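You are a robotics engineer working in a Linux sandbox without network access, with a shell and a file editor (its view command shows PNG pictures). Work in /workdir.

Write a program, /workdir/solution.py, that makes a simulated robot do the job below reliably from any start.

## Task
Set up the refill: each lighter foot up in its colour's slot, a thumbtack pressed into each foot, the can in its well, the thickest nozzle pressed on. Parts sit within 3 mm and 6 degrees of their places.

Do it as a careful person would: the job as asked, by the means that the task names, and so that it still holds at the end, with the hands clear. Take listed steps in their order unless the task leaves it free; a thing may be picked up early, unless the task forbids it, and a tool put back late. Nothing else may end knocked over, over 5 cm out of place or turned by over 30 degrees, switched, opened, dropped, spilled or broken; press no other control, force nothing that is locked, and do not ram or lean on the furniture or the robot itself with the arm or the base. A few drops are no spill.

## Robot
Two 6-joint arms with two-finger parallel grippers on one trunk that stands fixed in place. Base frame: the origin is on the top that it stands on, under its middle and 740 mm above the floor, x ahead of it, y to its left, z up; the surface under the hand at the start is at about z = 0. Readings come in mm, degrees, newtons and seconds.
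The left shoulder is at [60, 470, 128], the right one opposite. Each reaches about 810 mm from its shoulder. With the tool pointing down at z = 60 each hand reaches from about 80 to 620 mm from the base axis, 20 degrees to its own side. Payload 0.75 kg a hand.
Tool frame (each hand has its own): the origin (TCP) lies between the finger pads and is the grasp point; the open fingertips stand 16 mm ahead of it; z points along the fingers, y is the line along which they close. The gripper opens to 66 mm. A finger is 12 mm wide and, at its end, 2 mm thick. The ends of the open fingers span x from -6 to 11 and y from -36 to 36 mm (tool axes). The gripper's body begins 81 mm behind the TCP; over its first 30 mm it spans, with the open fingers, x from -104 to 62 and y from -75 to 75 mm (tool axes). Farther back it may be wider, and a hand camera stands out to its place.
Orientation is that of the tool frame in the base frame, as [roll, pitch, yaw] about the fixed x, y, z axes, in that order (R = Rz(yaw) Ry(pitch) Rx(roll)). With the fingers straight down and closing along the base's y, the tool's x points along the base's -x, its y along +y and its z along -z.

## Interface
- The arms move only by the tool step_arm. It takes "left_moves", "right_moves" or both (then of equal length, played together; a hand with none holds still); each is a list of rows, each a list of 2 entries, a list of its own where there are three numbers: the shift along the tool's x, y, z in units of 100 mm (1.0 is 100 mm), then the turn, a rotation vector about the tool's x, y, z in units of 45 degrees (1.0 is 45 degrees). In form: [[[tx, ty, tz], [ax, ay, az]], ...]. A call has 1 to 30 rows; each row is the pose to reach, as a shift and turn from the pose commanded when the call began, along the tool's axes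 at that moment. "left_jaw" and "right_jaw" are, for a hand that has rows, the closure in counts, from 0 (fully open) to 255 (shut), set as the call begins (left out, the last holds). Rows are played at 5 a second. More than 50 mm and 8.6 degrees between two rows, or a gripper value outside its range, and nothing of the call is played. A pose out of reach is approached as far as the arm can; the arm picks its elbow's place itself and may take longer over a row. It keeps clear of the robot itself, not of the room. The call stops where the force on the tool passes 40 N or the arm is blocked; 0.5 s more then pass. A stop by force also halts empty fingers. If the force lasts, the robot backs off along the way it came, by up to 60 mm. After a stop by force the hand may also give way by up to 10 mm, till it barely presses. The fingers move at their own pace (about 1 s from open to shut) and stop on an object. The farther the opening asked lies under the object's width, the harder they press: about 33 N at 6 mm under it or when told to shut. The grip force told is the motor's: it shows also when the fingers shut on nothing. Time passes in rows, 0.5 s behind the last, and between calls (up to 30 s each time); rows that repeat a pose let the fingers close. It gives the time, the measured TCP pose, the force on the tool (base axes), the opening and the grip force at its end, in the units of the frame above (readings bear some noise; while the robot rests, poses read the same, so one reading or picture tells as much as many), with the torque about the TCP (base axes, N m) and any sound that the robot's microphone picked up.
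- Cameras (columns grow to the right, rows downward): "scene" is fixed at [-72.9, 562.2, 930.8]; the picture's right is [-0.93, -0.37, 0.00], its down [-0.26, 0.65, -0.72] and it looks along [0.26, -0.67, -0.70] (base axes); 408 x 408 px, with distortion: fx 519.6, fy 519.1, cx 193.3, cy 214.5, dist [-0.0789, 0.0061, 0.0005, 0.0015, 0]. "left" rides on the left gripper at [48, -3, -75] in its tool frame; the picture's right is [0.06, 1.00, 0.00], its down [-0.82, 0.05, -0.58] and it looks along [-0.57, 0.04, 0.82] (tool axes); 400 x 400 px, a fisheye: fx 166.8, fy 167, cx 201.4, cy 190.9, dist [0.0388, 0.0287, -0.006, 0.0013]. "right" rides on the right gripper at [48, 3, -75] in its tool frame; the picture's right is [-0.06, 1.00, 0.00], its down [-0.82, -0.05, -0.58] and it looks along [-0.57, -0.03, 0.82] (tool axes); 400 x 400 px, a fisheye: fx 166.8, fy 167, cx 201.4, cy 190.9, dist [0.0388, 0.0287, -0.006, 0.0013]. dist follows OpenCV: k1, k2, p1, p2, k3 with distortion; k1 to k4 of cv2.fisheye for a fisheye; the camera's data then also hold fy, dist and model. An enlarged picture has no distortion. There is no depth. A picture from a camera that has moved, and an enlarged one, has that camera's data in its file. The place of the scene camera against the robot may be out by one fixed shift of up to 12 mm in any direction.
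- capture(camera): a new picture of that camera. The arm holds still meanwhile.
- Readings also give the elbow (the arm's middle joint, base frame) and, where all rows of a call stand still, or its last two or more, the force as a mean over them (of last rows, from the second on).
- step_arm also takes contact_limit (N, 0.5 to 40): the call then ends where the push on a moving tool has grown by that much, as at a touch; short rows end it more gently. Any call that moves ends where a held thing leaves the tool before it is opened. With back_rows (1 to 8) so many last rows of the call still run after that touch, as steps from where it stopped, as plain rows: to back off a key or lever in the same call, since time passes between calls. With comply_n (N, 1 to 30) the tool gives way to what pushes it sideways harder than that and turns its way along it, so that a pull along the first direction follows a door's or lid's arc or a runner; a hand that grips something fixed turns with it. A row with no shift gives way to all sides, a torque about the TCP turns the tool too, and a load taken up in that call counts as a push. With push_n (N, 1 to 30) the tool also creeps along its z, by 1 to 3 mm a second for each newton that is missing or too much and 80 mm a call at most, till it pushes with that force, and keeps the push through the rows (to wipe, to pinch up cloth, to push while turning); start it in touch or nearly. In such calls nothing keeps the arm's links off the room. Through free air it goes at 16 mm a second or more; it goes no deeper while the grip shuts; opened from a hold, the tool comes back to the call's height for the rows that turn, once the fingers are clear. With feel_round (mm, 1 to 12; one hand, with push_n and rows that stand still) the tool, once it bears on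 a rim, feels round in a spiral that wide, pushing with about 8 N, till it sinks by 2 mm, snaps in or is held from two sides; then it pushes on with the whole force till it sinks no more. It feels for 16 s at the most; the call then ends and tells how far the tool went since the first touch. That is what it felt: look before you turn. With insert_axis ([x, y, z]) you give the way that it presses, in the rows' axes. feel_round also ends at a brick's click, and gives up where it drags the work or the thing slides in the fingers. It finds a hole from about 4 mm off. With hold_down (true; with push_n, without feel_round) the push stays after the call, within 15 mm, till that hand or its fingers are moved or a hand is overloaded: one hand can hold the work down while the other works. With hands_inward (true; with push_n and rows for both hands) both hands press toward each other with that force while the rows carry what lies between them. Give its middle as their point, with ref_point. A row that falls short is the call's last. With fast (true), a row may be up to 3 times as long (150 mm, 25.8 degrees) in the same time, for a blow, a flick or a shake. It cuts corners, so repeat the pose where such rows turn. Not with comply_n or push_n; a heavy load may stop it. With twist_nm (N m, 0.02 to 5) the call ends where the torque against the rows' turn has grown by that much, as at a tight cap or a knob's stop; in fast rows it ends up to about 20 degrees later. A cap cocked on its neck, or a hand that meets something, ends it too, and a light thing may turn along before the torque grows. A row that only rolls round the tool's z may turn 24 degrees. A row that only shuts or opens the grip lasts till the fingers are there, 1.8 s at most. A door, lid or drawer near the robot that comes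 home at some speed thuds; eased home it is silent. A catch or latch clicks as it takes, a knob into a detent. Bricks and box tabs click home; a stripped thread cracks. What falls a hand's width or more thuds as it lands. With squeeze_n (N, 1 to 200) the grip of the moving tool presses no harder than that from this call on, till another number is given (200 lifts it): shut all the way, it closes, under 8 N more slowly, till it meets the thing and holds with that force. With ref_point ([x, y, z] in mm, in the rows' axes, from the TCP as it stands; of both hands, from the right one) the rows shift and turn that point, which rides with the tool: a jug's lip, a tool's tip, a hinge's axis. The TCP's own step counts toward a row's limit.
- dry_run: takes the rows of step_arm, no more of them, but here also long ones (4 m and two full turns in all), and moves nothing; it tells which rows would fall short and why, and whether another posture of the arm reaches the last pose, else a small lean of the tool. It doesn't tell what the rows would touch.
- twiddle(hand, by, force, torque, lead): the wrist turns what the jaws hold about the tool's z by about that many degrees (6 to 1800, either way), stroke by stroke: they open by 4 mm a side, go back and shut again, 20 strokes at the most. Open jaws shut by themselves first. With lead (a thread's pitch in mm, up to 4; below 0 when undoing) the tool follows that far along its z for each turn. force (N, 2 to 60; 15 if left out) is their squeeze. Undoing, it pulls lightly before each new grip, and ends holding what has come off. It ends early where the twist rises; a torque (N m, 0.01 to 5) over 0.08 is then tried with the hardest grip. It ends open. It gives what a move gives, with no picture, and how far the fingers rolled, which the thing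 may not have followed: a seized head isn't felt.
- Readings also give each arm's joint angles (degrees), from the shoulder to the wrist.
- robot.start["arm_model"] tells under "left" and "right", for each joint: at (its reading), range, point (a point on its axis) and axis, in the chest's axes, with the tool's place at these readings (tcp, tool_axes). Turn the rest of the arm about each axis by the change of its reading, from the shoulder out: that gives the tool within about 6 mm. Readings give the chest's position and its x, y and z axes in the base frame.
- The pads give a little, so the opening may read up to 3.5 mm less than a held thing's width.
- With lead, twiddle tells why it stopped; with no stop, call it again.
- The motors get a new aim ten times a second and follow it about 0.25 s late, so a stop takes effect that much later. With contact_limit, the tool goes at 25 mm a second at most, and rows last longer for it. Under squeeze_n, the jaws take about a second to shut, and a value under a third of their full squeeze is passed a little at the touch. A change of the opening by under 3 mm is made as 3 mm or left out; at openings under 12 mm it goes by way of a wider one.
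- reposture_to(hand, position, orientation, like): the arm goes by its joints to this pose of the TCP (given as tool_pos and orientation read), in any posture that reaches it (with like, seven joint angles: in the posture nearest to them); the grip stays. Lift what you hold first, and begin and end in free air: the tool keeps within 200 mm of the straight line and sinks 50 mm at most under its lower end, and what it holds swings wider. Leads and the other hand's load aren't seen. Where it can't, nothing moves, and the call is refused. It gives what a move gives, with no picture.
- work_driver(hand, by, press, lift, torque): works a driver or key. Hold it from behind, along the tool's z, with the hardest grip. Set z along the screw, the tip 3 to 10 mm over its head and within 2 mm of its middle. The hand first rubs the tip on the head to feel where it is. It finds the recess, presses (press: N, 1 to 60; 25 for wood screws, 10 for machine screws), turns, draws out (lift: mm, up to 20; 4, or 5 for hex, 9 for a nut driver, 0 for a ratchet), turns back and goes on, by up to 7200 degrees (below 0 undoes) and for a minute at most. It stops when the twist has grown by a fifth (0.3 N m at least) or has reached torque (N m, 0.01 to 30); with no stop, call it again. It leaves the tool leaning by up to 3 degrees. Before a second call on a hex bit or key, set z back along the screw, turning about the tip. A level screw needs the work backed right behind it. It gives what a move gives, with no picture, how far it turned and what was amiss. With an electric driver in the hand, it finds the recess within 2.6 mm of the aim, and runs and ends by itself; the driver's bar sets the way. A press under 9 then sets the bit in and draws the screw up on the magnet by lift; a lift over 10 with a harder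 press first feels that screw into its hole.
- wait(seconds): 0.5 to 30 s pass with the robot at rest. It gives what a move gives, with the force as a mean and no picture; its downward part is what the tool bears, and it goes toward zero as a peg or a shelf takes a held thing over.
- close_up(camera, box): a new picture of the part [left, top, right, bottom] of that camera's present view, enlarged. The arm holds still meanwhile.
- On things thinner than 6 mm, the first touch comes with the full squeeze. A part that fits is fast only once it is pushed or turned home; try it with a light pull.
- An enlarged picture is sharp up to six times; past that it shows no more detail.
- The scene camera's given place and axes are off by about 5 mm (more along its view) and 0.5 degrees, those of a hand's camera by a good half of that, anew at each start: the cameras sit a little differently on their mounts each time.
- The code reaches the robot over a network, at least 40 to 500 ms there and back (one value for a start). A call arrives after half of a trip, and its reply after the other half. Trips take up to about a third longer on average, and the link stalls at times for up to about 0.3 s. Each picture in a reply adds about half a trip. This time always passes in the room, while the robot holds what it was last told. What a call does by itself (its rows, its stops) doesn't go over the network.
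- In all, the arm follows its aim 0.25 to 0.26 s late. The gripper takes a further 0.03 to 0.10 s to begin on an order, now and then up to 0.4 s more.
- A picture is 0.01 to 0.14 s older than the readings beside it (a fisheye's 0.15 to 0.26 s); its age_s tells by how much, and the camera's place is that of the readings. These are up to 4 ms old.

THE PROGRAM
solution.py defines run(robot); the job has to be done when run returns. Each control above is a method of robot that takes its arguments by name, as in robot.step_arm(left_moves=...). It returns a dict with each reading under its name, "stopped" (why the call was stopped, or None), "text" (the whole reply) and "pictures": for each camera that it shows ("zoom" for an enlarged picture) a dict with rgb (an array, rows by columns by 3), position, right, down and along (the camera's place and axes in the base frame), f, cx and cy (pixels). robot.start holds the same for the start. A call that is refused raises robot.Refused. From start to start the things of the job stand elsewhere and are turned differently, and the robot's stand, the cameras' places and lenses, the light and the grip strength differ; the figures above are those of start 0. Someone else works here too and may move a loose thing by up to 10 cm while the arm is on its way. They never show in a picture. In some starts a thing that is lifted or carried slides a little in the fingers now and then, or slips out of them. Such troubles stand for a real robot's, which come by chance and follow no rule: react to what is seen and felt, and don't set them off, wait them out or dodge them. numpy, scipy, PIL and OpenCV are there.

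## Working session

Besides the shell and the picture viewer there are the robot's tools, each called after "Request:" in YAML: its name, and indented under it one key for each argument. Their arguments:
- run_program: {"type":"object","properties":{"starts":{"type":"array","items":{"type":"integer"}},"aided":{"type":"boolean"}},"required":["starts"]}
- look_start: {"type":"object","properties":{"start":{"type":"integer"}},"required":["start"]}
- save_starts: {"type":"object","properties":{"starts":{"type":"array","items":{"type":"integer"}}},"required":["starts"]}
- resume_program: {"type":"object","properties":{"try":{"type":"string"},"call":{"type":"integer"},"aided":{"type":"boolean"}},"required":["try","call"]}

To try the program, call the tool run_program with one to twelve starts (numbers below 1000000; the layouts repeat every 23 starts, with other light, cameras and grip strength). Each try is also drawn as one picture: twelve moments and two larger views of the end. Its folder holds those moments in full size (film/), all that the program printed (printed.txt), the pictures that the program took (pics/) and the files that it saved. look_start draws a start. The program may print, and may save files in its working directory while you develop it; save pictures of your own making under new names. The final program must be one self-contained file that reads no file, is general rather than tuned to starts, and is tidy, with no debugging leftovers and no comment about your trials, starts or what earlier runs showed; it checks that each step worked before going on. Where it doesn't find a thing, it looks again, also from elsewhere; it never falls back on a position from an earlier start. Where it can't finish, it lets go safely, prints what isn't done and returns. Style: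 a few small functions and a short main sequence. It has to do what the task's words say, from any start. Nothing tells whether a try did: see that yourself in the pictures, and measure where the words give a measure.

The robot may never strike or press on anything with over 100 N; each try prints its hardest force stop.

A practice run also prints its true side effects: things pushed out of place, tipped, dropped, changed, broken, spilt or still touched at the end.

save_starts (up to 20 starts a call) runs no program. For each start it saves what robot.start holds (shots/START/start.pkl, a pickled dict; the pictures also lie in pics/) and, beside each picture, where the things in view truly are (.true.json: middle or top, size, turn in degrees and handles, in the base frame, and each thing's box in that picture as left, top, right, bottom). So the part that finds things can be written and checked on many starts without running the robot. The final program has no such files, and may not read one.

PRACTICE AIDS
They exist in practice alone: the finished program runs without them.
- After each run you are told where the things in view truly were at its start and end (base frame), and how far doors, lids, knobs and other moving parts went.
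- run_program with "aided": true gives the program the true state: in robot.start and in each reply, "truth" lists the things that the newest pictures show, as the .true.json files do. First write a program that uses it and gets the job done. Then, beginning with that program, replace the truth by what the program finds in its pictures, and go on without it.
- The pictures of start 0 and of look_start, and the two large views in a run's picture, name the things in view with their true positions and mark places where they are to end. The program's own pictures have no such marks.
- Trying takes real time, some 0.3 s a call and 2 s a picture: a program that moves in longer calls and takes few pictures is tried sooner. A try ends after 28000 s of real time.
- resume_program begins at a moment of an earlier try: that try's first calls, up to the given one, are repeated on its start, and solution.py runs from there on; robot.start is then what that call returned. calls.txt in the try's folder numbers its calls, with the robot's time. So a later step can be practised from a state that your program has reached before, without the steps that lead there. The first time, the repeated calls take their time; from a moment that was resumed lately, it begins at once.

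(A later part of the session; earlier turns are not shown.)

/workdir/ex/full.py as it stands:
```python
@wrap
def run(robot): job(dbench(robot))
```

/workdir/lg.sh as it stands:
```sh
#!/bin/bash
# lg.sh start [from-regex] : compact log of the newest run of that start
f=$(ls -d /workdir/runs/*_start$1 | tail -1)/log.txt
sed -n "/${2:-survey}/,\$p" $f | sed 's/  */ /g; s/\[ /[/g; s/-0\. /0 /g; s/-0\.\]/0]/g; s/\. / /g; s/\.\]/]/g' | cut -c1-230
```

Request:
run_program:
  starts: [0,2,4,5]

```text
start 0: the program ran to its end; ended at 2491 s after 1443 calls; force stops 0; side effects: none; picture: runs/035_start0/film.png
truly, at the start (base frame, mm): empty lighter middle [218.0, -355.0, 7.0], turned 16.0 degrees; empty lighter middle [330.0, -376.0, 7.0], turned -4.0 degrees; empty lighter middle [400.0, -356.0, 7.0], turned 30.0 degrees; small gas can middle [280.0, -154.0, 70.0], turned 87.0 degrees; thumbtack middle [166.0, -63.0, 4.0], turned -92.0 degrees; thumbtack middle [171.0, 10.0, 4.0], turned -29.0 degrees; burner tube middle [335.0, 295.0, 104.0], turned -90.0 degrees; wind shield middle [335.0, 295.0, 109.0], turned -90.0 degrees; scrap tray middle [265.0, 455.0, 9.0], turned -90.0 degrees; bench burner middle [335.0, 295.0, 38.0], turned -90.0 degrees; burner leaflet middle [614.0, 325.0, 133.0], turned -90.0 degrees; refill leaflet middle [552.0, -159.0, 133.0], turned -90.0 degrees; sooty jet middle [295.0, 165.0, 21.0], turned -90.0 degrees; new jet middle [255.0, 165.0, 21.0], turned -90.0 degrees
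truly, at the end (base frame, mm): empty lighter middle [218.0, -355.0, 7.0], turned 16.0 degrees; empty lighter middle [330.0, -376.0, 7.0], turned -4.0 degrees; empty lighter middle [400.0, -356.0, 7.0], turned 30.0 degrees; small gas can middle [280.0, -154.0, 70.0], turned 87.0 degrees; thumbtack middle [166.0, -63.0, 4.0], turned -92.0 degrees; thumbtack middle [171.0, 10.0, 4.0], turned -29.0 degrees; burner tube middle [335.0, 295.0, 104.0], turned -90.0 degrees; wind shield middle [335.0, 295.0, 109.0], turned -90.0 degrees; thin adapter nozzle middle [245.0, -270.0, 20.0], turned -90.0 degrees; scrap tray middle [265.0, 455.0, 9.0], turned -90.0 degrees; bench burner middle [335.0, 295.0, 38.0], turned -90.0 degrees; middling adapter nozzle middle [245.0, -190.0, 20.0], turned -90.0 degrees; burner leaflet middle [614.0, 325.0, 133.0], turned -90.0 degrees; sooty jet middle [295.0, 165.0, 21.0], turned -90.0 degrees; refill leaflet middle [552.0, -159.0, 133.0], turned -90.0 degrees; new jet middle [255.0, 165.0, 21.0], turned -90.0 degrees

start 2: the program ran to its end; ended at 3465 s after 1825 calls; force stops 1, the hardest at 40 N; side effects: none; picture: runs/035_start2/film.png
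truly, at the start (base frame, mm): empty lighter middle [216.0, -395.0, 7.0], turned 11.0 degrees; empty lighter middle [305.0, -427.0, 7.0], turned 20.0 degrees; empty lighter middle [419.0, -375.0, 7.0], turned -32.0 degrees; small gas can middle [435.0, -221.0, 70.0], turned 153.0 degrees; thumbtack middle [170.0, -65.0, 4.0], turned -38.0 degrees; thumbtack middle [154.0, -120.0, 4.0], turned -23.0 degrees; thick adapter nozzle middle [202.0, -160.0, 6.0], turned 63.0 degrees; burner tube middle [335.0, 295.0, 104.0], turned -90.0 degrees; wind shield middle [335.0, 295.0, 109.0], turned -90.0 degrees; scrap tray middle [265.0, 455.0, 9.0], turned -90.0 degrees; bench burner middle [335.0, 295.0, 38.0], turned -90.0 degrees; burner leaflet middle [614.0, 325.0, 133.0], turned -90.0 degrees; thin adapter nozzle middle [245.0, -270.0, 20.0], turned -90.0 degrees; middling adapter nozzle middle [245.0, -190.0, 20.0], turned -90.0 degrees; sooty jet middle [295.0, 165.0, 21.0], turned -90.0 degrees; new jet middle [255.0, 165.0, 21.0], turned -90.0 degrees
truly, at the end (base frame, mm): empty lighter middle [362.0, -125.0, 47.0], turned 91.0 degrees; empty lighter middle [361.0, -175.0, 47.0], turned 89.0 degrees; empty lighter middle [361.0, -75.0, 47.0], turned 91.0 degrees; small gas can middle [355.0, -240.0, 76.0], turned 153.0 degrees; thumbtack middle [361.0, -175.0, 89.0], turned 139.0 degrees; thumbtack middle [361.0, -125.0, 89.0], turned -164.0 degrees; thumbtack middle [361.0, -75.0, 89.0], turned 110.0 degrees; thick adapter nozzle middle [355.0, -240.0, 146.0], turned 78.0 degrees; burner tube middle [335.0, 295.0, 104.0], turned -90.0 degrees; wind shield middle [335.0, 295.0, 109.0], turned -90.0 degrees; scrap tray middle [265.0, 455.0, 9.0], turned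 -90.0 degrees; bench burner middle [335.0, 295.0, 38.0], turned -90.0 degrees; burner leaflet middle [614.0, 325.0, 133.0], turned -90.0 degrees; middling adapter nozzle middle [245.0, -190.0, 20.0], turned -90.0 degrees; sooty jet middle [295.0, 165.0, 21.0], turned -90.0 degrees; new jet middle [255.0, 165.0, 21.0], turned -90.0 degrees
truly, parts that move: light switch rocker turns from -7 (shut) to 7 (open) degrees: 7 at the start, 7 to 7 on the way, 7 at the end
solution.py:1372: RuntimeWarning: invalid value encountered in arccos
  def tl(T): return '%s head%.0f lean%.0f roll%s'%(T[:3,3].round(),bearing(T[:3,2]-1e-3*T[:3,0]),np.degrees(np.arccos(-T[2,2])),'0' if T[2,0]<0 else '180')

start 4: the program ran to its end; ended at 4707 s after 2542 calls; force stops 0; side effects: none; picture: runs/035_start4/film.png
truly, at the start (base frame, mm): empty lighter middle [193.0, -343.0, 7.0], turned -25.0 degrees; empty lighter middle [269.0, -424.0, 7.0], turned -1.0 degrees; empty lighter middle [357.0, -397.0, 7.0], turned -2.0 degrees; small gas can middle [279.0, -23.0, 70.0], turned -4.0 degrees; thumbtack middle [169.0, -27.0, 4.0], turned -147.0 degrees; thumbtack middle [291.0, -106.0, 4.0], turned -103.0 degrees; thumbtack middle [312.0, 39.0, 4.0], turned 29.0 degrees; burner tube middle [335.0, 295.0, 104.0], turned -90.0 degrees; wind shield middle [335.0, 295.0, 109.0], turned -90.0 degrees; scrap tray middle [265.0, 455.0, 9.0], turned -90.0 degrees; bench burner middle [335.0, 295.0, 38.0], turned -90.0 degrees; burner leaflet middle [614.0, 325.0, 133.0], turned -90.0 degrees; sooty jet middle [295.0, 165.0, 21.0], turned -90.0 degrees; new jet middle [255.0, 165.0, 21.0], turned -90.0 degrees; refill leaflet middle [587.0, -188.0, 133.0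], turned -81.0 degrees; light switch rocker middle [736.0, -500.0, 453.0], turned to 7.0 degrees (shut -7.0, open 7.0)
truly, at the end (base frame, mm): empty lighter middle [361.0, -125.0, 47.0], turned 91.0 degrees; empty lighter middle [361.0, -175.0, 47.0], turned 91.0 degrees; empty lighter middle [361.0, -75.0, 47.0], turned 93.0 degrees; small gas can middle [138.0, -159.0, 19.0], turned 134.0 degrees; thumbtack middle [362.0, -175.0, 89.0], turned 138.0 degrees; thumbtack middle [291.0, -106.0, 4.0], turned -102.0 degrees; thumbtack middle [361.0, -125.0, 89.0], turned 136.0 degrees; thick adapter nozzle middle [387.0, -441.0, 3.0], turned 138.0 degrees; burner tube middle [335.0, 295.0, 104.0], turned -90.0 degrees; wind shield middle [335.0, 295.0, 109.0], turned -90.0 degrees; scrap tray middle [265.0, 455.0, 9.0], turned -90.0 degrees; bench burner middle [335.0, 295.0, 38.0], turned -90.0 degrees; burner leaflet middle [614.0, 325.0, 133.0], turned -90.0 degrees; sooty jet middle [295.0, 165.0, 21.0], turned -90.0 degrees; new jet middle [255.0, 165.0, 21.0], turned -90.0 degrees; refill leaflet middle [587.0, -188.0, 133.0], turned -81.0 degrees
truly, parts that move: light switch rocker turns from -7 (shut) to 7 (open) degrees: 7 at the start, 7 to 7 on the way, 7 at the end
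solution.py:1372: RuntimeWarning: invalid value encountered in arccos
  def tl(T): return '%s head%.0f lean%.0f roll%s'%(T[:3,3].round(),bearing(T[:3,2]-1e-3*T[:3,0]),np.degrees(np.arccos(-T[2,2])),'0' if T[2,0]<0 else '180')

start 5: the program ran to its end; ended at 5555 s after 2872 calls; force stops 2, the hardest at 82 N; side effects: none; picture: runs/035_start5/film.png
truly, at the start (base frame, mm): empty lighter middle [171.0, -347.0, 7.0], turned -2.0 degrees; empty lighter middle [305.0, -470.0, 7.0], turned 23.0 degrees; empty lighter middle [381.0, -383.0, 7.0], turned -25.0 degrees; small gas can middle [290.0, -332.0, 70.0], turned -120.0 degrees; thumbtack middle [194.0, -38.0, 4.0], turned -58.0 degrees; scrap tray middle [265.0, 405.0, 9.0], turned -90.0 degrees; burner tube middle [335.0, 245.0, 104.0], turned -90.0 degrees; wind shield middle [335.0, 245.0, 109.0], turned -90.0 degrees; bench burner middle [335.0, 245.0, 38.0], turned -90.0 degrees; burner leaflet middle [614.0, 275.0, 133.0], turned -90.0 degrees; refill leaflet middle [536.0, -328.0, 133.0], turned -91.0 degrees; sooty jet middle [295.0, 115.0, 21.0], turned -90.0 degrees; new jet middle [255.0, 115.0, 21.0], turned -90.0 degrees
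truly, at the end (base frame, mm): empty lighter middle [362.0, -174.0, 47.0], turned 90.0 degrees; empty lighter middle [361.0, -225.0, 47.0], turned 90.0 degrees; empty lighter middle [361.0, -125.0, 47.0], turned 90.0 degrees; small gas can middle [356.0, -290.0, 76.0], turned 39.0 degrees; thumbtack middle [361.0, -125.0, 89.0], turned 174.0 degrees; thick adapter nozzle middle [356.0, -290.0, 146.0], turned -97.0 degrees; scrap tray middle [265.0, 405.0, 9.0], turned -90.0 degrees; burner tube middle [335.0, 245.0, 104.0], turned -90.0 degrees; wind shield middle [335.0, 245.0, 109.0], turned -90.0 degrees; bench burner middle [335.0, 245.0, 38.0], turned -90.0 degrees; burner leaflet middle [614.0, 275.0, 133.0], turned -90.0 degrees; refill leaflet middle [536.0, -328.0, 133.0], turned -91.0 degrees; sooty jet middle [295.0, 115.0, 21.0], turned -90.0 degrees; new jet middle [255.0, 115.0, 21.0], turned -90.0 degrees
truly, parts that move: light switch rocker turns from -7 (shut) to 7 (open) degrees: 7 at the start, 7 to 7 on the way, 7 at the end
solution.py:1372: RuntimeWarning: invalid value encountered in arccos
  def tl(T): return '%s head%.0f lean%.0f roll%s'%(T[:3,3].round(),bearing(T[:3,2]-1e-3*T[:3,0]),np.degrees(np.arccos(-T[2,2])),'0' if T[2,0]<0 else '180')
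```

```bash
cd /workdir; for s in 0 2 4 5; do echo == $s; tail -1 runs/035_start$s/log.txt; ./lg.sh $s | grep -E "install|!!|\*\*|PRINT" | grep -v "PRINT At" | cut -c1-150 | head -60; done
```

```text
== 0
2491 #1443  end real 2532 cpu 163
 98 #57 install purple lighter
 394 #229 !! the blue can is nowhere to be seen
 394 #229 install yellow lighter
 692 #401 !! the blue can is nowhere to be seen
 692 #401 install red lighter
 990 #573 !! the blue can is nowhere to be seen
 990 #573 install blue can
1300 #749 install purple lighter
1590 #921 !! the blue can is nowhere to be seen
1590 #921 install yellow lighter
1885 #1093 !! the blue can is nowhere to be seen
1885 #1093 install red lighter
2180 #1265 !! the blue can is nowhere to be seen
2180 #1265 install blue can
2491 #1443 PRINT Not done: ['purple lighter', 'yellow lighter', 'red lighter', 'green thumbtack on the purple lighter', 'green thumbtack on the yellow
== 2
3465 #1825  end real 4037 cpu 128
 97 #61 install purple lighter
 353 #197 install yellow lighter
 508 #307 ** right stopped in row 5 (right hand): it sank and bears again, or is held from two sides; None [-0.7 40.8 76.8] [0 -0.6 1.6]
 598 #348 install red lighter
 798 #445 install tack purple lighter
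 913 #492 !! the green thumbtack on the purple lighter doesn't sit well in the hand
1135 #604 ** right snap [9.5 -9.3 107.3] [0.8 1.5 17.3]
1157 #617 install tack yellow lighter
1304 #687 ** right stopped in row 18 (right hand): the held thing left the tool; thud [-92.7 -69.5 206.7] [1.3 -0.5 2 ]
1304 #687 !! the right arm was stopped: stopped in row 18 (right hand): the held thing left the tool; the commanded pose is now the measured one
1507 #791 !! the green thumbtack on the yellow lighter doesn't sit well in the hand
1728 #905 ** right snap [8.9 40.6 106.6] [-0.7 -1.4 15 ]
1751 #918 install tack red lighter
1865 #980 ** right stopped in row 6 (right hand): the held thing left the tool; thud [-61.9 -178.8 157.5] [-1.1 0.6 -1.8]
1865 #980 !! the right arm was stopped: stopped in row 6 (right hand): the held thing left the tool; the commanded pose is now the measured one
2404 #1301 ** right stopped in row 1 (right hand): the force on the tool passed its limit at 40 N (the readings are from after the stop); None [7.1 90
2483 #1338 ** right snap [9.7 89.7 108.9] [2.7 3.5 14.6]
2506 #1351 install blue can
2882 #1523 install black nozzle
3322 #1729 ** right snap [3.7 -74.3 163.1] [3.2 2.2 23.1]
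3465 #1825 PRINT Not done: []
== 4
4706 #2542  end real 5409 cpu 279
 96 #58 install purple lighter
 323 #189 !! the blue can can't be gripped
 630 #376 !! the blue can is nowhere to be seen
 630 #376 install yellow lighter
 992 #580 !! the blue can isn't as it was
1294 #767 !! the blue can is nowhere to be seen
1294 #767 install red lighter
1652 #977 !! the blue can isn't as it was
1812 #1072 !! the right arm can't reach [37 87 165]
1814 #1074 !! the right arm can't reach [37 87 165]
1816 #1076 !! the right arm can't reach [37 87 165]
1819 #1078 !! the right arm can't reach [37 87 165]
1821 #1080 !! the right arm can't reach [37 87 165]
1821 #1080 install blue can
1854 #1097 !! the blue can isn't as it was
1872 #1109 !! the blue can isn't as it was
1895 #1123 !! the blue can isn't as it was
1913 #1135 !! the blue can isn't as it was
1931 #1147 !! the blue can isn't as it was
2066 #1224 !! the blue can isn't as it was
2074 #1228 install purple lighter
2244 #1318 install yellow lighter
2479 #1451 install red lighter
2482 #1453 !! the right arm can't reach [37 87 165]
2484 #1455 !! the right arm can't reach [37 87 165]
2486 #1457 !! the right arm can't reach [37 87 165]
2488 #1459 !! the right arm can't reach [37 87 165]
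2491 #1461 !! the right arm can't reach [37 87 165]
2493 #1463 !! the right arm can't reach [37 87 165]
2493 #1463 install tack purple lighter
2678 #1550 !! the green thumbtack on the purple lighter doesn't sit well in the hand
2824 #1619 !! the green thumbtack on the purple lighter doesn't sit well in the hand
2848 #1629 ** right stopped in row 7 (right hand): the held thing left the tool; thud [-83.3 92.3 132.8] [0.2 1.6 1.1]
3248 #1838 ** right snap [10.9 -9 106.1] [0.3 0.8 17 ]
3270 #1851 install tack yellow lighter
3451 #1936 !! the green thumbtack on the yellow lighter doesn't sit well in the hand
3610 #2005 !! the green thumbtack on the yellow lighter doesn't sit well in the hand
3775 #2080 !! the green thumbtack on the yellow lighter doesn't sit well in the hand
4038 #2204 ** right snap [8.7 40.4 105.1] [1.4 2.9 13.6]
4062 #2218 install blue can
4153 #2259 !! the blue can doesn't sit well in the hand
4263 #2314 !! the blue can doesn't sit well in the hand
4374 #2369 !! the blue can doesn't sit well in the hand
4404 #2381 ** right stopped in row 7 (right hand): the held thing left the tool; thud [-279 -31.1 54.1] [0.6 -2.4 4.3]
4485 #2421 !! the blue can doesn't sit well in the hand
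4585 #2473 !! the blue can doesn't sit well in the hand
4706 #2542 PRINT Not done: ['red lighter', 'green thumbtack on the red lighter', 'blue can', 'black nozzle on the blue can']
== 5
5555 #2872  end real 6390 cpu 219
 78 #55 install purple lighter
 272 #183 !! the blue can can't be gripped
 493 #315 install yellow lighter
 626 #405 ** right stopped in row 5 (right hand): it sank and bears again, or is held from two sides; None [-0.5 41.2 78.7] [-0.1 -1.4 0.6]
1798 #964 install red lighter
1973 #1059 install tack purple lighter
2206 #1187 ** right snap [10.3 -8.6 107.4] [2 1.6 14 ]
2228 #1200 install tack red lighter
2285 #1228 !! the right arm can't reach [-90 -60 220]
2489 #1342 ** right snap [9.9 90.9 105.3] [2.2 2.1 15.6]
2510 #1355 install blue can
2540 #1372 !! the blue can isn't as it was
2556 #1384 !! the blue can isn't as it was
2577 #1398 !! the blue can isn't as it was
2593 #1410 !! the blue can isn't as it was
2609 #1422 !! the blue can isn't as it was
2624 #1434 !! the blue can isn't as it was
2676 #1472 install yellow lighter
3582 #1893 install tack yellow lighter
3781 #1993 ** right snap [10.2 40.6 107.2] [0.6 -0.4 13.6]
3782 #1994 ** right stopped in row 1 (right hand): the force on the tool passed its limit at 40 N (the readings are from after the stop); None [9.9 39
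3802 #2006 install blue can
3833 #2024 !! the blue can isn't as it was
3848 #2036 !! the blue can isn't as it was
3869 #2050 !! the blue can isn't as it was
3897 #2064 !! the blue can isn't as it was
4107 #2172 install black nozzle
4144 #2194 ** right stopped in row 1 (right hand): the force on the tool passed its limit at 82 N (the readings are from after the stop); None [-136.4
4718 #2454 !! the black nozzle on the blue can doesn't go in
5425 #2776 ** right snap [4.2 -73.4 164.1] [1.2 0.3 20.3]
5555 #2872 PRINT Not done: ['purple lighter', 'yellow lighter', 'blue can']
```

```bash
cd /workdir && ls && wc -l src/*.py ex/util.py ex/full.py && cat src/a_base.py src/b_view.py
```

```text
__pycache__
an1.py
an10.py
an11.py
an12.py
an2.py
an3.py
an4.py
an5.py
an6.py
an7.py
an8.py
an9.py
build.sh
cache
cal0.py
cal1.py
core.py
dev.py
ed.py
ex
g1.py
g2.py
lg.sh
mont.py
off.py
pics
plot.py
runs
sh.py
shots
solution.py
src
start0
tmp
   64 src/a_base.py
  112 src/b_view.py
  205 src/c_hand.py
   92 src/d_rack.py
  123 src/e_shape.py
  103 src/f_room.py
  137 src/g_find.py
  131 src/h_bench.py
  196 src/i_grasp.py
  115 src/j_seat.py
   77 src/k_main.py
  147 ex/util.py
    2 ex/full.py
 1504 total
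import itertools
from typing import NamedTuple

import cv2
import numpy as np
from scipy.ndimage import binary_fill_holes, gaussian_filter1d, map_coordinates
from scipy.optimize import least_squares
from scipy.spatial.transform import Rotation

X, Y, UP = np.eye(3)


class Trouble(Exception):
    """A step did not work."""


class Lost(Trouble):
    """A part can't be found."""


# ---------------------------------------------------------------- poses (4 x 4; mm, degrees)

def pose(place=(0, 0, 0), turn=(0, 0, 0)):
    result = np.eye(4)
    result[:3, :3] = cv2.Rodrigues(np.radians(np.array(turn, float)))[0]
    result[:3, 3] = place
    return result


def inverse(frame):
    return np.linalg.inv(frame)


def carry(frame, points):
    return np.asarray(points, float) @ frame[:3, :3].T + frame[:3, 3]


def gap(start, goal):
    """Shift and turn (base axes) that lead from one pose to another."""
    turn = Rotation.from_matrix(goal[:3, :3] @ start[:3, :3].T).as_rotvec(degrees=True)
    return np.r_[goal[:3, 3] - start[:3, 3], turn]


def moved(frame, shift, turn=(0, 0, 0)):
    result = pose(turn=turn) @ frame
    result[:3, 3] = frame[:3, 3] + shift
    return result


def raised(frame, floor):
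    return moved(frame, max(0, floor - frame[2, 3]) * UP)


def tool_pose(place, heading=0, lean=0, roll=0):
    """Fingers down, then leaning toward the heading; at roll 0 the camera is on the low side."""
    return pose(place, heading * UP) @ pose(turn=(180 - lean) * Y) @ pose(turn=roll * UP)


def bearing(vector):
    return np.degrees(np.arctan2(vector[1], vector[0]))


def length(vector):
    return np.linalg.norm(vector, axis=-1)


# ---------------------------------------------------------------- pictures

class View:
    """An enlarged picture and the pose of its camera."""

    def __init__(self, picture, camera):
        self.rgb, self.camera, self.covers = picture["rgb"], camera, []  # covers: convex things to be disregarded
        self.lens = np.array([[picture["f"], 0, picture["cx"]], [0, picture["f"], picture["cy"]], [0, 0, 1]])

    def pixels(self, points, camera=None):
        seen = carry(inverse(self.camera if camera is None else camera), points) @ self.lens.T
        return seen[..., :2] / np.maximum(seen[..., 2:], 1)

    def rays(self, pixels):
        ways = np.insert(np.asarray(pixels, float), 2, 1, -1) @ inverse(self.lens).T @ self.camera[:3, :3].T
        return ways / length(ways)[..., None]

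    def on_level(self, pixels, z):
        ways, eye = self.rays(pixels), self.camera[:3, 3]
        return eye + ways * (z - eye[2]) / np.minimum(ways[..., 2:], -1e-3)

    def holds(self, points, margin=2):
        return (np.abs(self.pixels(points) - len(self.rgb) / 2) < len(self.rgb) / 2 - margin).all(-1)

    def painted(self, pieces, grow=0):
        image = np.zeros(self.rgb.shape[:2], np.uint8)
        for piece in pieces:
            cv2.fillConvexPoly(image, cv2.convexHull((self.pixels(piece).clip(-3e4, 3e4) * 16).astype(np.int32)), 1, shift=4)
        return cv2.dilate(image, np.ones((2 * grow + 1,) * 2)) > 0

    def hidden(self):
        return self.painted(self.covers, 3)

    def sample(self, pixels):
        return np.stack([map_coordinates(plane, [pixels[..., 1], pixels[..., 0]], float, order=1, mode="nearest")
                         for plane in self.rgb.transpose(2, 0, 1)], -1)


def nearest_edges(view, pixels, normals, reach):
    """The strongest step of colour within reach of each pixel, along its normal."""
    steps = np.arange(-reach - 2, reach + 2.1, 0.5)
    colours = view.sample(pixels[:, None] + normals[:, None] * steps[:, None])
    slope = length(gaussian_filter1d(colours, 1.5, axis=1, order=1))
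    best = np.argmax((slope * np.exp(-0.5 * (steps / reach) ** 2))[:, 4:-4], 1) + 4
    before, peak, after = (slope[np.arange(len(best)), best + k] for k in (-1, 0, 1))
    offset = steps[best] + 0.25 * np.clip((before - after) / (before - 2 * peak + after - 1e-9), -1, 1)
    return pixels + normals * offset[:, None], peak > 2


def softened(misses, slack):
    """Misses as they count in a fit: those far beyond the slack count for little."""
    return slack * np.sign(misses) * np.sqrt(np.log1p((misses / slack) ** 2))


def fit_edges(views, outlines, placed, spread, reaches):
    """Moves outlines(view, pose), pairs of points close together on a thing's edges, onto the pictures' edges.
    Gives placed(values) for the best values, their covariance and the share of the outlines then on an edge."""
    values, spread = np.zeros(len(spread)), np.maximum(spread, 1e-3)
    for reach in reaches:
        matches, count = [], 0
        for view in views:
            pairs = outlines(view, placed(values))
            ends = view.pixels(carry(placed(values), pairs))
            normals = (ends[:, 1] - ends[:, 0])[:, ::-1] * [1, -1]
            normals /= length(normals)[:, None]
            edges, clear = nearest_edges(view, ends[:, 0], normals, reach)
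            clear &= view.holds(carry(placed(values), pairs[:, 0]), reach + 2)
            matches.append((view, pairs[clear, 0], edges[clear], normals[clear]))
            count += len(pairs)

        def misses(v):
            return np.concatenate([((view.pixels(carry(placed(v), points)) - edges) * normals).sum(1)
                                   for view, points, edges, normals in matches])
        fit = least_squares(lambda step: np.r_[softened(misses(values + step * spread), reach / 6), values / spread + step],
                            0 * values, ftol=1e-5)
        values = values + fit.x * spread
    doubt = inverse(fit.jac.T @ fit.jac) * np.outer(spread, spread)
    return placed(values), doubt, np.sum(np.abs(misses(values)) < 0.7) / max(count, 1)


def polygon_edges(corners, step, closed=True):
    corners = np.array(corners, float)
    pairs = []
    for start, end in zip(corners, np.roll(corners, -1, 0)[:None if closed else -1]):
        count = max(2, int(length(end - start) / step))
        shares = (np.arange(count)[:, None, None] + [[0.5], [0.51]]) / count
        pairs.append(start + shares * (end - start))
    return np.concatenate(pairs)


def rectangle(x, y, z, dx, dy):
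    return [(x + a * dx / 2, y + b * dy / 2, z) for a, b in ((-1, -1), (1, -1), (1, 1), (-1, 1))]


# Hue range (degrees) and least saturation, once the table is made grey.
HUES = {"red": (335, 375, 0.5), "yellow": (38, 62, 0.5), "purple": (245, 305, 0.3),
        "blue": (185, 230, 0.3), "green": (80, 175, 0.25), "wood": (12, 39, 0.3)}


def coloured(view, name):
    hue, saturation, value = cv2.split(cv2.cvtColor((view.rgb / view.grey).astype(np.float32), cv2.COLOR_RGB2HSV))
    low, high, least = HUES[name]
    return ((hue - low) % 360 < high - low) & (saturation > least) & (value > 0.08)


def blobs(view, mask, z, least, most):
    """Outlines, laid on the level z, of the mask's whole patches with an area (mm²) in the range."""
    contours = cv2.findContours(mask.astype(np.uint8), cv2.RETR_EXTERNAL, cv2.CHAIN_APPROX_NONE)[0]
    outlines = [view.on_level(c[:, 0], z) for c in contours if len(c) > 8 and 0 < c.min() and c.max() < len(mask) - 1]
    return [o for o in outlines if least < cv2.contourArea(o[:, :2].astype(np.float32)) < most]
```

```bash
cd /workdir && cat src/c_hand.py src/d_rack.py
```

```text
# ---------------------------------------------------------------- arms

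JOINTS = [0, 1, 3, 4, 5, 6]
CAMERA_PLACE = {"left": (47.5, -2.9, -75.1), "right": (47.55, 2.85, -75.2)}
# What the readings don't tell: joint zeros, sag under gravity, the camera's seat.
FAULT_SPREAD = np.array([0.5, 1, 1, 3, 3, 3] + [1e-3, 1, 1, 1, 1, 1e-3] + [2.5] * 3 + [0.3] * 3)
PLAY = np.array([0.75, 1.8, 1.05, 1.5, 1.5, 1.8])  # enough to take up each joint's friction
TRAVEL_Z = 190
SIGHT = np.array([-0.2, 0, 0.9797])  # clear of the fingers and near the middle of the lens


def camera_pose(picture):
    result = pose(picture["position"])
    result[:3, :3] = Rotation.from_matrix(np.c_[picture["right"], picture["down"], picture["along"]]).as_matrix()
    return result


class Hand:
    """One arm with its gripper and camera. Its poses are true ones: readings put right by self.faults."""

    def __init__(self, robot, side):
        self.robot, self.side, self.reply, self.sounds = robot, side, robot.start, []
        model = robot.start["arm_model"][side]
        self.zero, self.limits, axes, points = (np.array(model[k])[JOINTS] for k in ("at", "range", "axis", "point"))
        self.axes = axes / length(axes)[:, None]
        self.home = self.read_pose()
        self.points = points + self.home[:3, 3] - model["tcp"]
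        self.base, self.grey, self.resting = np.eye(4), None, True
        self.part = self.grasp = self.held = None  # the part that it holds, how it took it, its pose in the tool frame
        self.fisheye = robot.start["pictures"][side]
        self.mount = inverse(self.home) @ camera_pose(self.fisheye)
        self.picture_shift = self.home[:3, :3] @ (self.mount[:3, 3] - CAMERA_PLACE[side])
        self.mount[:3, 3] = CAMERA_PLACE[side]
        self.faults = np.zeros(len(FAULT_SPREAD))

    def call(self, control, **arguments):
        try:
            self.reply = getattr(self.robot, control)(**arguments)
        except self.robot.Refused as refusal:
            raise Trouble(f"the {self.side} arm refused: {refusal}") from refusal
        self.sounds += [self.reply["heard"]] if self.reply.get("heard") else []
        return self.reply

    def read(self, name):
        return np.array(self.reply[f"{self.side}_{name}"])

    def read_pose(self):
        return pose(self.read("tool_pos"), Rotation.from_euler("xyz", self.read("orientation"), True).as_rotvec(True))

    def joints(self):
        return self.read("joint angles")[JOINTS]

    def chain(self, joints):
        """The tool's pose, and its shift and turn for a degree of each joint."""
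        frame, axes, points = np.eye(4), [], []
        for axis, point, angle in zip(self.axes, self.points, joints - self.zero):
            axes.append(frame[:3, :3] @ axis)
            points.append(carry(frame, point))
            frame = frame @ pose(point, axis * angle) @ pose(-point)
        tool = frame @ self.home
        return tool, np.c_[np.radians(np.cross(axes, tool[:3, 3] - points)), axes].T

    def correction(self, joints, faults=None):
        """Takes a pose as it is read to the true one, both in the robot's base frame."""
        faults = self.faults if faults is None else faults
        tool, rates = self.chain(joints)
        weight = -(rates[2] + np.cross(rates[3:].T, -100 * np.radians(tool[:3, 2]))[:, 2]) / np.radians(300)
        return self.chain(joints + faults[:6] + faults[6:12] * weight)[0] @ inverse(tool)

    def seat(self, faults=None):
        """The camera's true pose in the tool frame."""
        faults = self.faults if faults is None else faults
        return moved(self.mount, faults[12:15], faults[15:])

    def where(self):
        return self.base @ self.correction(self.joints()) @ self.read_pose()

    def solve(self, goal, spare=8):
        """Joint angles that bring the tool to the goal with degrees to spare, wrist and elbow bent; else None."""
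        goal = inverse(self.base) @ goal
        wrist = carry(goal, [0, 0, -200]) - self.points[1]
        joints = np.array([bearing(wrist) * self.axes[0, 2], 0, 90, 0, 80, 0])
        for _ in range(40):
            tool, rates = self.chain(joints)
            miss = gap(tool, goal)
            if length(miss) < 0.05:
                break
            step = np.linalg.solve(rates.T @ rates + 1e-3 * np.eye(6), rates.T @ miss)
            joints += step * min(1, 25 / np.abs(step).max())
        else:
            return None
        if joints[4] < 0:
            joints[3:] = joints[3] + 180, -joints[4], joints[5] + 180
        joints = (joints + 180) % 360 - 180
        lowest = np.maximum(self.limits[:, 0], [-180, -180, 36, -180, 14, -180])
        return joints if np.all((lowest + spare < joints) & (joints < self.limits[:, 1] - spare)) else None

    def reaches(self, goal):
        return all(self.solve(tool) is not None for tool in (goal, raised(goal, TRAVEL_Z)))

    def admits(self, goal):
        """Whether the robot finds that the arm keeps clear of its body at the goal."""
        return "no clear posture" not in self.robot.dry_run(**self.rows([gap(self.where(), goal)]))["text"]

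    def rows(self, steps):
        """Shifts and turns (base axes), each counted from where the hand is now, as the robot takes them."""
        axes = (self.base @ self.read_pose())[:3, :3]
        return {f"{self.side}_moves": [[(s[:3] @ axes / 100).tolist(), (s[3:] @ axes / 45).tolist()] for s in steps]}

    def play(self, steps, **options):
        return self.call("step_arm", **self.rows(steps), **options)["stopped"]

    def follow(self, path):
        for first in range(0, len(path), 24):
            here = self.where() if first == 0 else path[first - 1]
            if self.play([gap(here, p) for p in path[first:first + 24]]):
                raise Trouble(f"the {self.side} arm was stopped: {self.reply['stopped']}")

    def move(self, goal, pace=1.0):
        """Goes straight to the goal."""
        here = self.where()
        way = gap(here, goal)
        self.follow([moved(here, s * way[:3], s * way[3:]) for s in eased(way, pace)])

    def route(self, goal, floor):
        """Poses that lead to the goal by the joints, with the tool raised to the floor."""
        start, end = self.joints(), self.solve(goal, 1)
        if end is None:
            raise Trouble(f"the {self.side} arm can't reach {goal[:3, 3].round()}")
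        coarse = [self.base @ self.chain(q)[0] for q in np.linspace(start, end, 9)]
        way = sum(np.abs(gap(a, b)) for a, b in zip(coarse, coarse[1:]))
        ends = gap(coarse[0], self.where()), gap(coarse[-1], goal)
        path = []
        for share in eased(way, 1.0):
            rest = (1 - share) * ends[0] + share * ends[1]
            path.append(raised(moved(self.base @ self.chain(start + share * (end - start))[0], rest[:3], rest[3:]), floor))
        return path

    def close_in(self, goal, tolerance, tip=(0, 0, 0), tries=6):
        """Comes down to the goal again and again, every joint moving one way so that its friction is the same
        each time, till the tip (tool frame) is within the tolerance of its place."""
        way = gap(self.where(), goal)
        if length(way[:3]) > 10 or length(way[3:]) > 3:
            self.move(moved(goal, 6 * UP), 0.6)
        rates = self.chain(self.joints())[1]
        back = -rates @ (np.copysign(PLAY, np.linalg.solve(rates, np.r_[-UP, 0, 0, 0]))) + np.r_[4 * UP, 0, 0, 0]
        for attempt in range(tries):
            way = gap(self.where(), goal) * (1 if attempt < 2 else 0.6)
            self.play([(way + back) * share for share in (0.3, 0.7, 1)]
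                      + [way + back * share ** 2 for share in np.linspace(1, 0, 17)])
            miss = carry(goal, tip) - carry(self.where(), tip)
            if length(miss * [1, 1, 0.5]) < tolerance:
                break

    def push(self, goal, force):
        """Goes down to the goal and beyond, till it meets the force or something snaps home. Gives the way left."""
        rest = np.clip(self.read("contact_force")[2], 0, 5)
        for _ in range(40):
            way = gap(self.where(), goal)
            step = np.r_[way[:2] / 2 * (length(way[:2]) > 0.7), np.clip(way[2] / 4, -5, -1.5), 0, 0, 0]
            stopped = self.play([step / 2, step]) or self.reply.get("heard")
            if stopped or self.read("contact_force")[2] - rest > force or gap(self.where(), goal)[2] > 4:
                break
        return -gap(self.where(), goal)[2]

    def feel_in(self, goal, force):
        """Feels round for the way in, pushing down with the force. Gives the way left to the goal."""
        self.play([np.zeros(6)] * 5, push_n=force, feel_round=3, insert_axis=(-self.read_pose()[2, :3]).tolist())
        return -gap(self.where(), goal)[2]

    def wait(self, seconds):
        self.call("wait", seconds=seconds)

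    def jaws(self, opening):
        if abs(opening - self.read("width")) > 1:
            self.play([np.zeros(6)] * 3, **{f"{self.side}_jaw": int(np.clip(255 * (1 - opening / 66), 0, 255))})

    def facing(self, point, distance, tool):
        """The pose, turned like the tool, whose camera has the point at that distance."""
        return moved(tool, point - tool[:3, 3]) @ pose(-distance * SIGHT - self.mount[:3, 3])

    def look(self, point, radius):
        """An enlarged picture of what lies within the radius of the point."""
        eye, lens = carry(inverse(self.where() @ self.seat()), point), self.fisheye
        angle = np.arctan2(length(eye[:2]), eye[2])
        reach = lens["f"] * angle * np.polyval(np.r_[lens["dist"][::-1], 1], angle ** 2)
        offset = min(reach, 140) * eye[:2] / length(eye[:2])
        widest = (np.sqrt(2 * 180 ** 2 - np.ptp(np.abs(offset)) ** 2) - np.abs(offset).sum()) / 2
        half = np.clip(lens["f"] * np.arctan2(radius, length(eye)), 25, widest)
        middle = offset + [lens["cx"], lens["cy"]]
        picture = self.robot.close_up(camera=self.side, box=np.r_[middle - half, middle + half].tolist())["pictures"]["zoom"]
        read = moved(camera_pose(picture), -self.picture_shift) @ inverse(self.mount)
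        view = View(picture, self.base @ self.correction(self.joints()) @ read @ self.seat())
        view.joints, view.read, view.scale = self.joints(), read, length(eye) / picture["f"]
        view.grey = table_grey(view) if self.grey is None else self.grey
        view.covers = [carry(self.where(), finger) for finger in fingers(self.read("width"))]
        return view


def eased(way, pace):
    """Shares of a way, row by row, that start and end gently."""
    rows = int(2 + max(length(way[:3]) / 24, length(way[3:]) / 4.5) / pace)
    return (1 - np.cos(np.pi * np.arange(1, rows + 1) / rows)) / 2


# ---------------------------------------------------------------- the rack, and calibration on it
# From here on the origin lies on the table under the rack's middle, x away from the robot, y to the left.

RACK_TOP, RACK_FLOOR = 36, 6
PATCH_X, SLOT_X, SLOT_YS, WELL = -22, 6, (-10, 40, 90), (0, -75)
COLOURS = ("red", "yellow", "purple")
PATCH_EDGES = np.concatenate([polygon_edges(rectangle(PATCH_X, y, RACK_TOP + 0.5, 18, 28), 3) for y in SLOT_YS])
RACK_EDGES = np.concatenate([PATCH_EDGES, polygon_edges(rectangle(-0.1, 0, RACK_TOP, 71.7, 229.5), 5),
                             polygon_edges(rectangle(-110.1, 0, 14, 29.8, 249.6), 8)])


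def table_grey(view):
    pixels = view.rgb.reshape(-1, 3).astype(float)
    dull = (np.ptp(pixels, axis=1) < 0.35 * pixels.max(1)) & (pixels.max(1) > 60)
    return np.median(pixels[dull], 0)


def patch_rows(view):
    """Poses of the rack that would explain three coloured patches in a row."""
    spots = [[o.mean(0) for o in blobs(view, coloured(view, c), RACK_TOP, 280, 750)] for c in COLOURS]
    for row in itertools.product(*spots):
        left, middle, right = sorted(row, key=lambda spot: -spot[1])
        if abs(length(left - right) - 100) < 14 and length(left + right - 2 * middle) < 10:
            yield pose(middle, (bearing(left - right) - 90) * UP) @ pose((-PATCH_X, -SLOT_YS[1], -RACK_TOP))


def sight_rack(view, guesses):
    """The rack's pose as this view has it, with a weight for its six values; None if it isn't seen well."""
    best, best_share = None, 0.6
    for rack in guesses:
        for edges, tilt, reaches in ((PATCH_EDGES, 0.7, (8, 6, 4)), (RACK_EDGES, 4, (8, 6, 4, 3, 2))):
            rack, doubt, share = fit_edges([view], lambda *_: edges, lambda v: rack @ pose(v[:3], v[3:]),
                                           [20, 20, 20, tilt, tilt, 4], reaches)
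        if share > best_share:
            doubt += np.diag([0.25, 0.25, 0.25, 0.05, 0.05, 0.05]) ** 2
            best, best_share = (rack, inverse(np.linalg.cholesky(doubt))), share
    return best


def calibrate(hand, sightings):
    """Finds the arm's faults and its base's pose that agree best with its sightings of the rack."""
    spread = np.r_[FAULT_SPREAD, 50, 50, 0.5, 1]

    def base(v):
        return pose(v[-4:-1], v[-1] * UP)

    def misses(v):
        faults = v[:-4]
        return [weight @ gap(np.eye(4), base(v) @ hand.correction(view.joints, faults) @ view.read @ hand.seat(faults) @ seen)
                for view, seen, weight in sightings]
    usual = np.r_[0 * hand.faults, hand.base[:2, 3], 0, 0]
    now = np.r_[hand.faults, hand.base[:3, 3], bearing(hand.base[:, 0])]
    values = least_squares(lambda v: np.r_[np.ravel(misses(v)), (v - usual) / spread], now,
                           x_scale=spread, loss="soft_l1", f_scale=2, ftol=1e-4).x
    hand.faults, hand.base = values[:-4], base(values)


def slot_colours(views):
    """The colours of the patches beside the slots."""
    shown = {(colour, y): sum(np.sum(coloured(view, colour) & view.painted([rectangle(PATCH_X, y, RACK_TOP, 14, 24)])) for view in views)
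             for colour in COLOURS for y in SLOT_YS}
    return max(itertools.permutations(COLOURS), key=lambda order: sum(shown[pair] for pair in zip(order, SLOT_YS)))


# Heading, lean, roll and distance of the looks at the rack.
RACK_LOOKS = {
    "right": [(0, -10, 0, 290), (0, 0, 60, 290), (0, 0, 100, 280), (45, 20, 130, 290), (60, 40, 60, 300),
              (60, 20, 0, 270), (90, 25, -40, 280), (45, 20, -120, 280), (0, 0, -50, 280), (-30, 25, -30, 280),
              (-60, 20, 30, 280), (0, 15, 0, 260), (0, 38, 0, 300)],
    "left": [(-80, 35, 0, 310), (-80, 40, 60, 320), (-50, 35, 0, 310), (-40, 45, 40, 350), (-80, 35, -60, 310),
             (-90, 45, 0, 340), (-80, 50, -130, 330), (-110, 45, 0, 360)]}


def learn_arm(hand):
    """Looks at the rack from many sides and calibrates the arm on it."""
    middle, sightings = np.array([-30, 0, 30]), []
    for heading, lean, roll, distance in RACK_LOOKS[hand.side]:
        goal = hand.facing(middle, distance, tool_pose(middle, heading, lean, roll))
        if not hand.reaches(goal):
            continue
        hand.follow(hand.route(goal, TRAVEL_Z))
        hand.wait(1)
        view = hand.look(middle, 130 if sightings else 220)
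        found = sight_rack(view, [np.eye(4), *patch_rows(view)])
        if found:
            sightings.append((view, inverse(view.camera) @ found[0], found[1]))
            calibrate(hand, sightings)
    if len(sightings) < 4:
        raise Trouble(f"the {hand.side} hand doesn't see the rack")
    hand.grey = np.median([view.grey for view, _, _ in sightings], 0)
```

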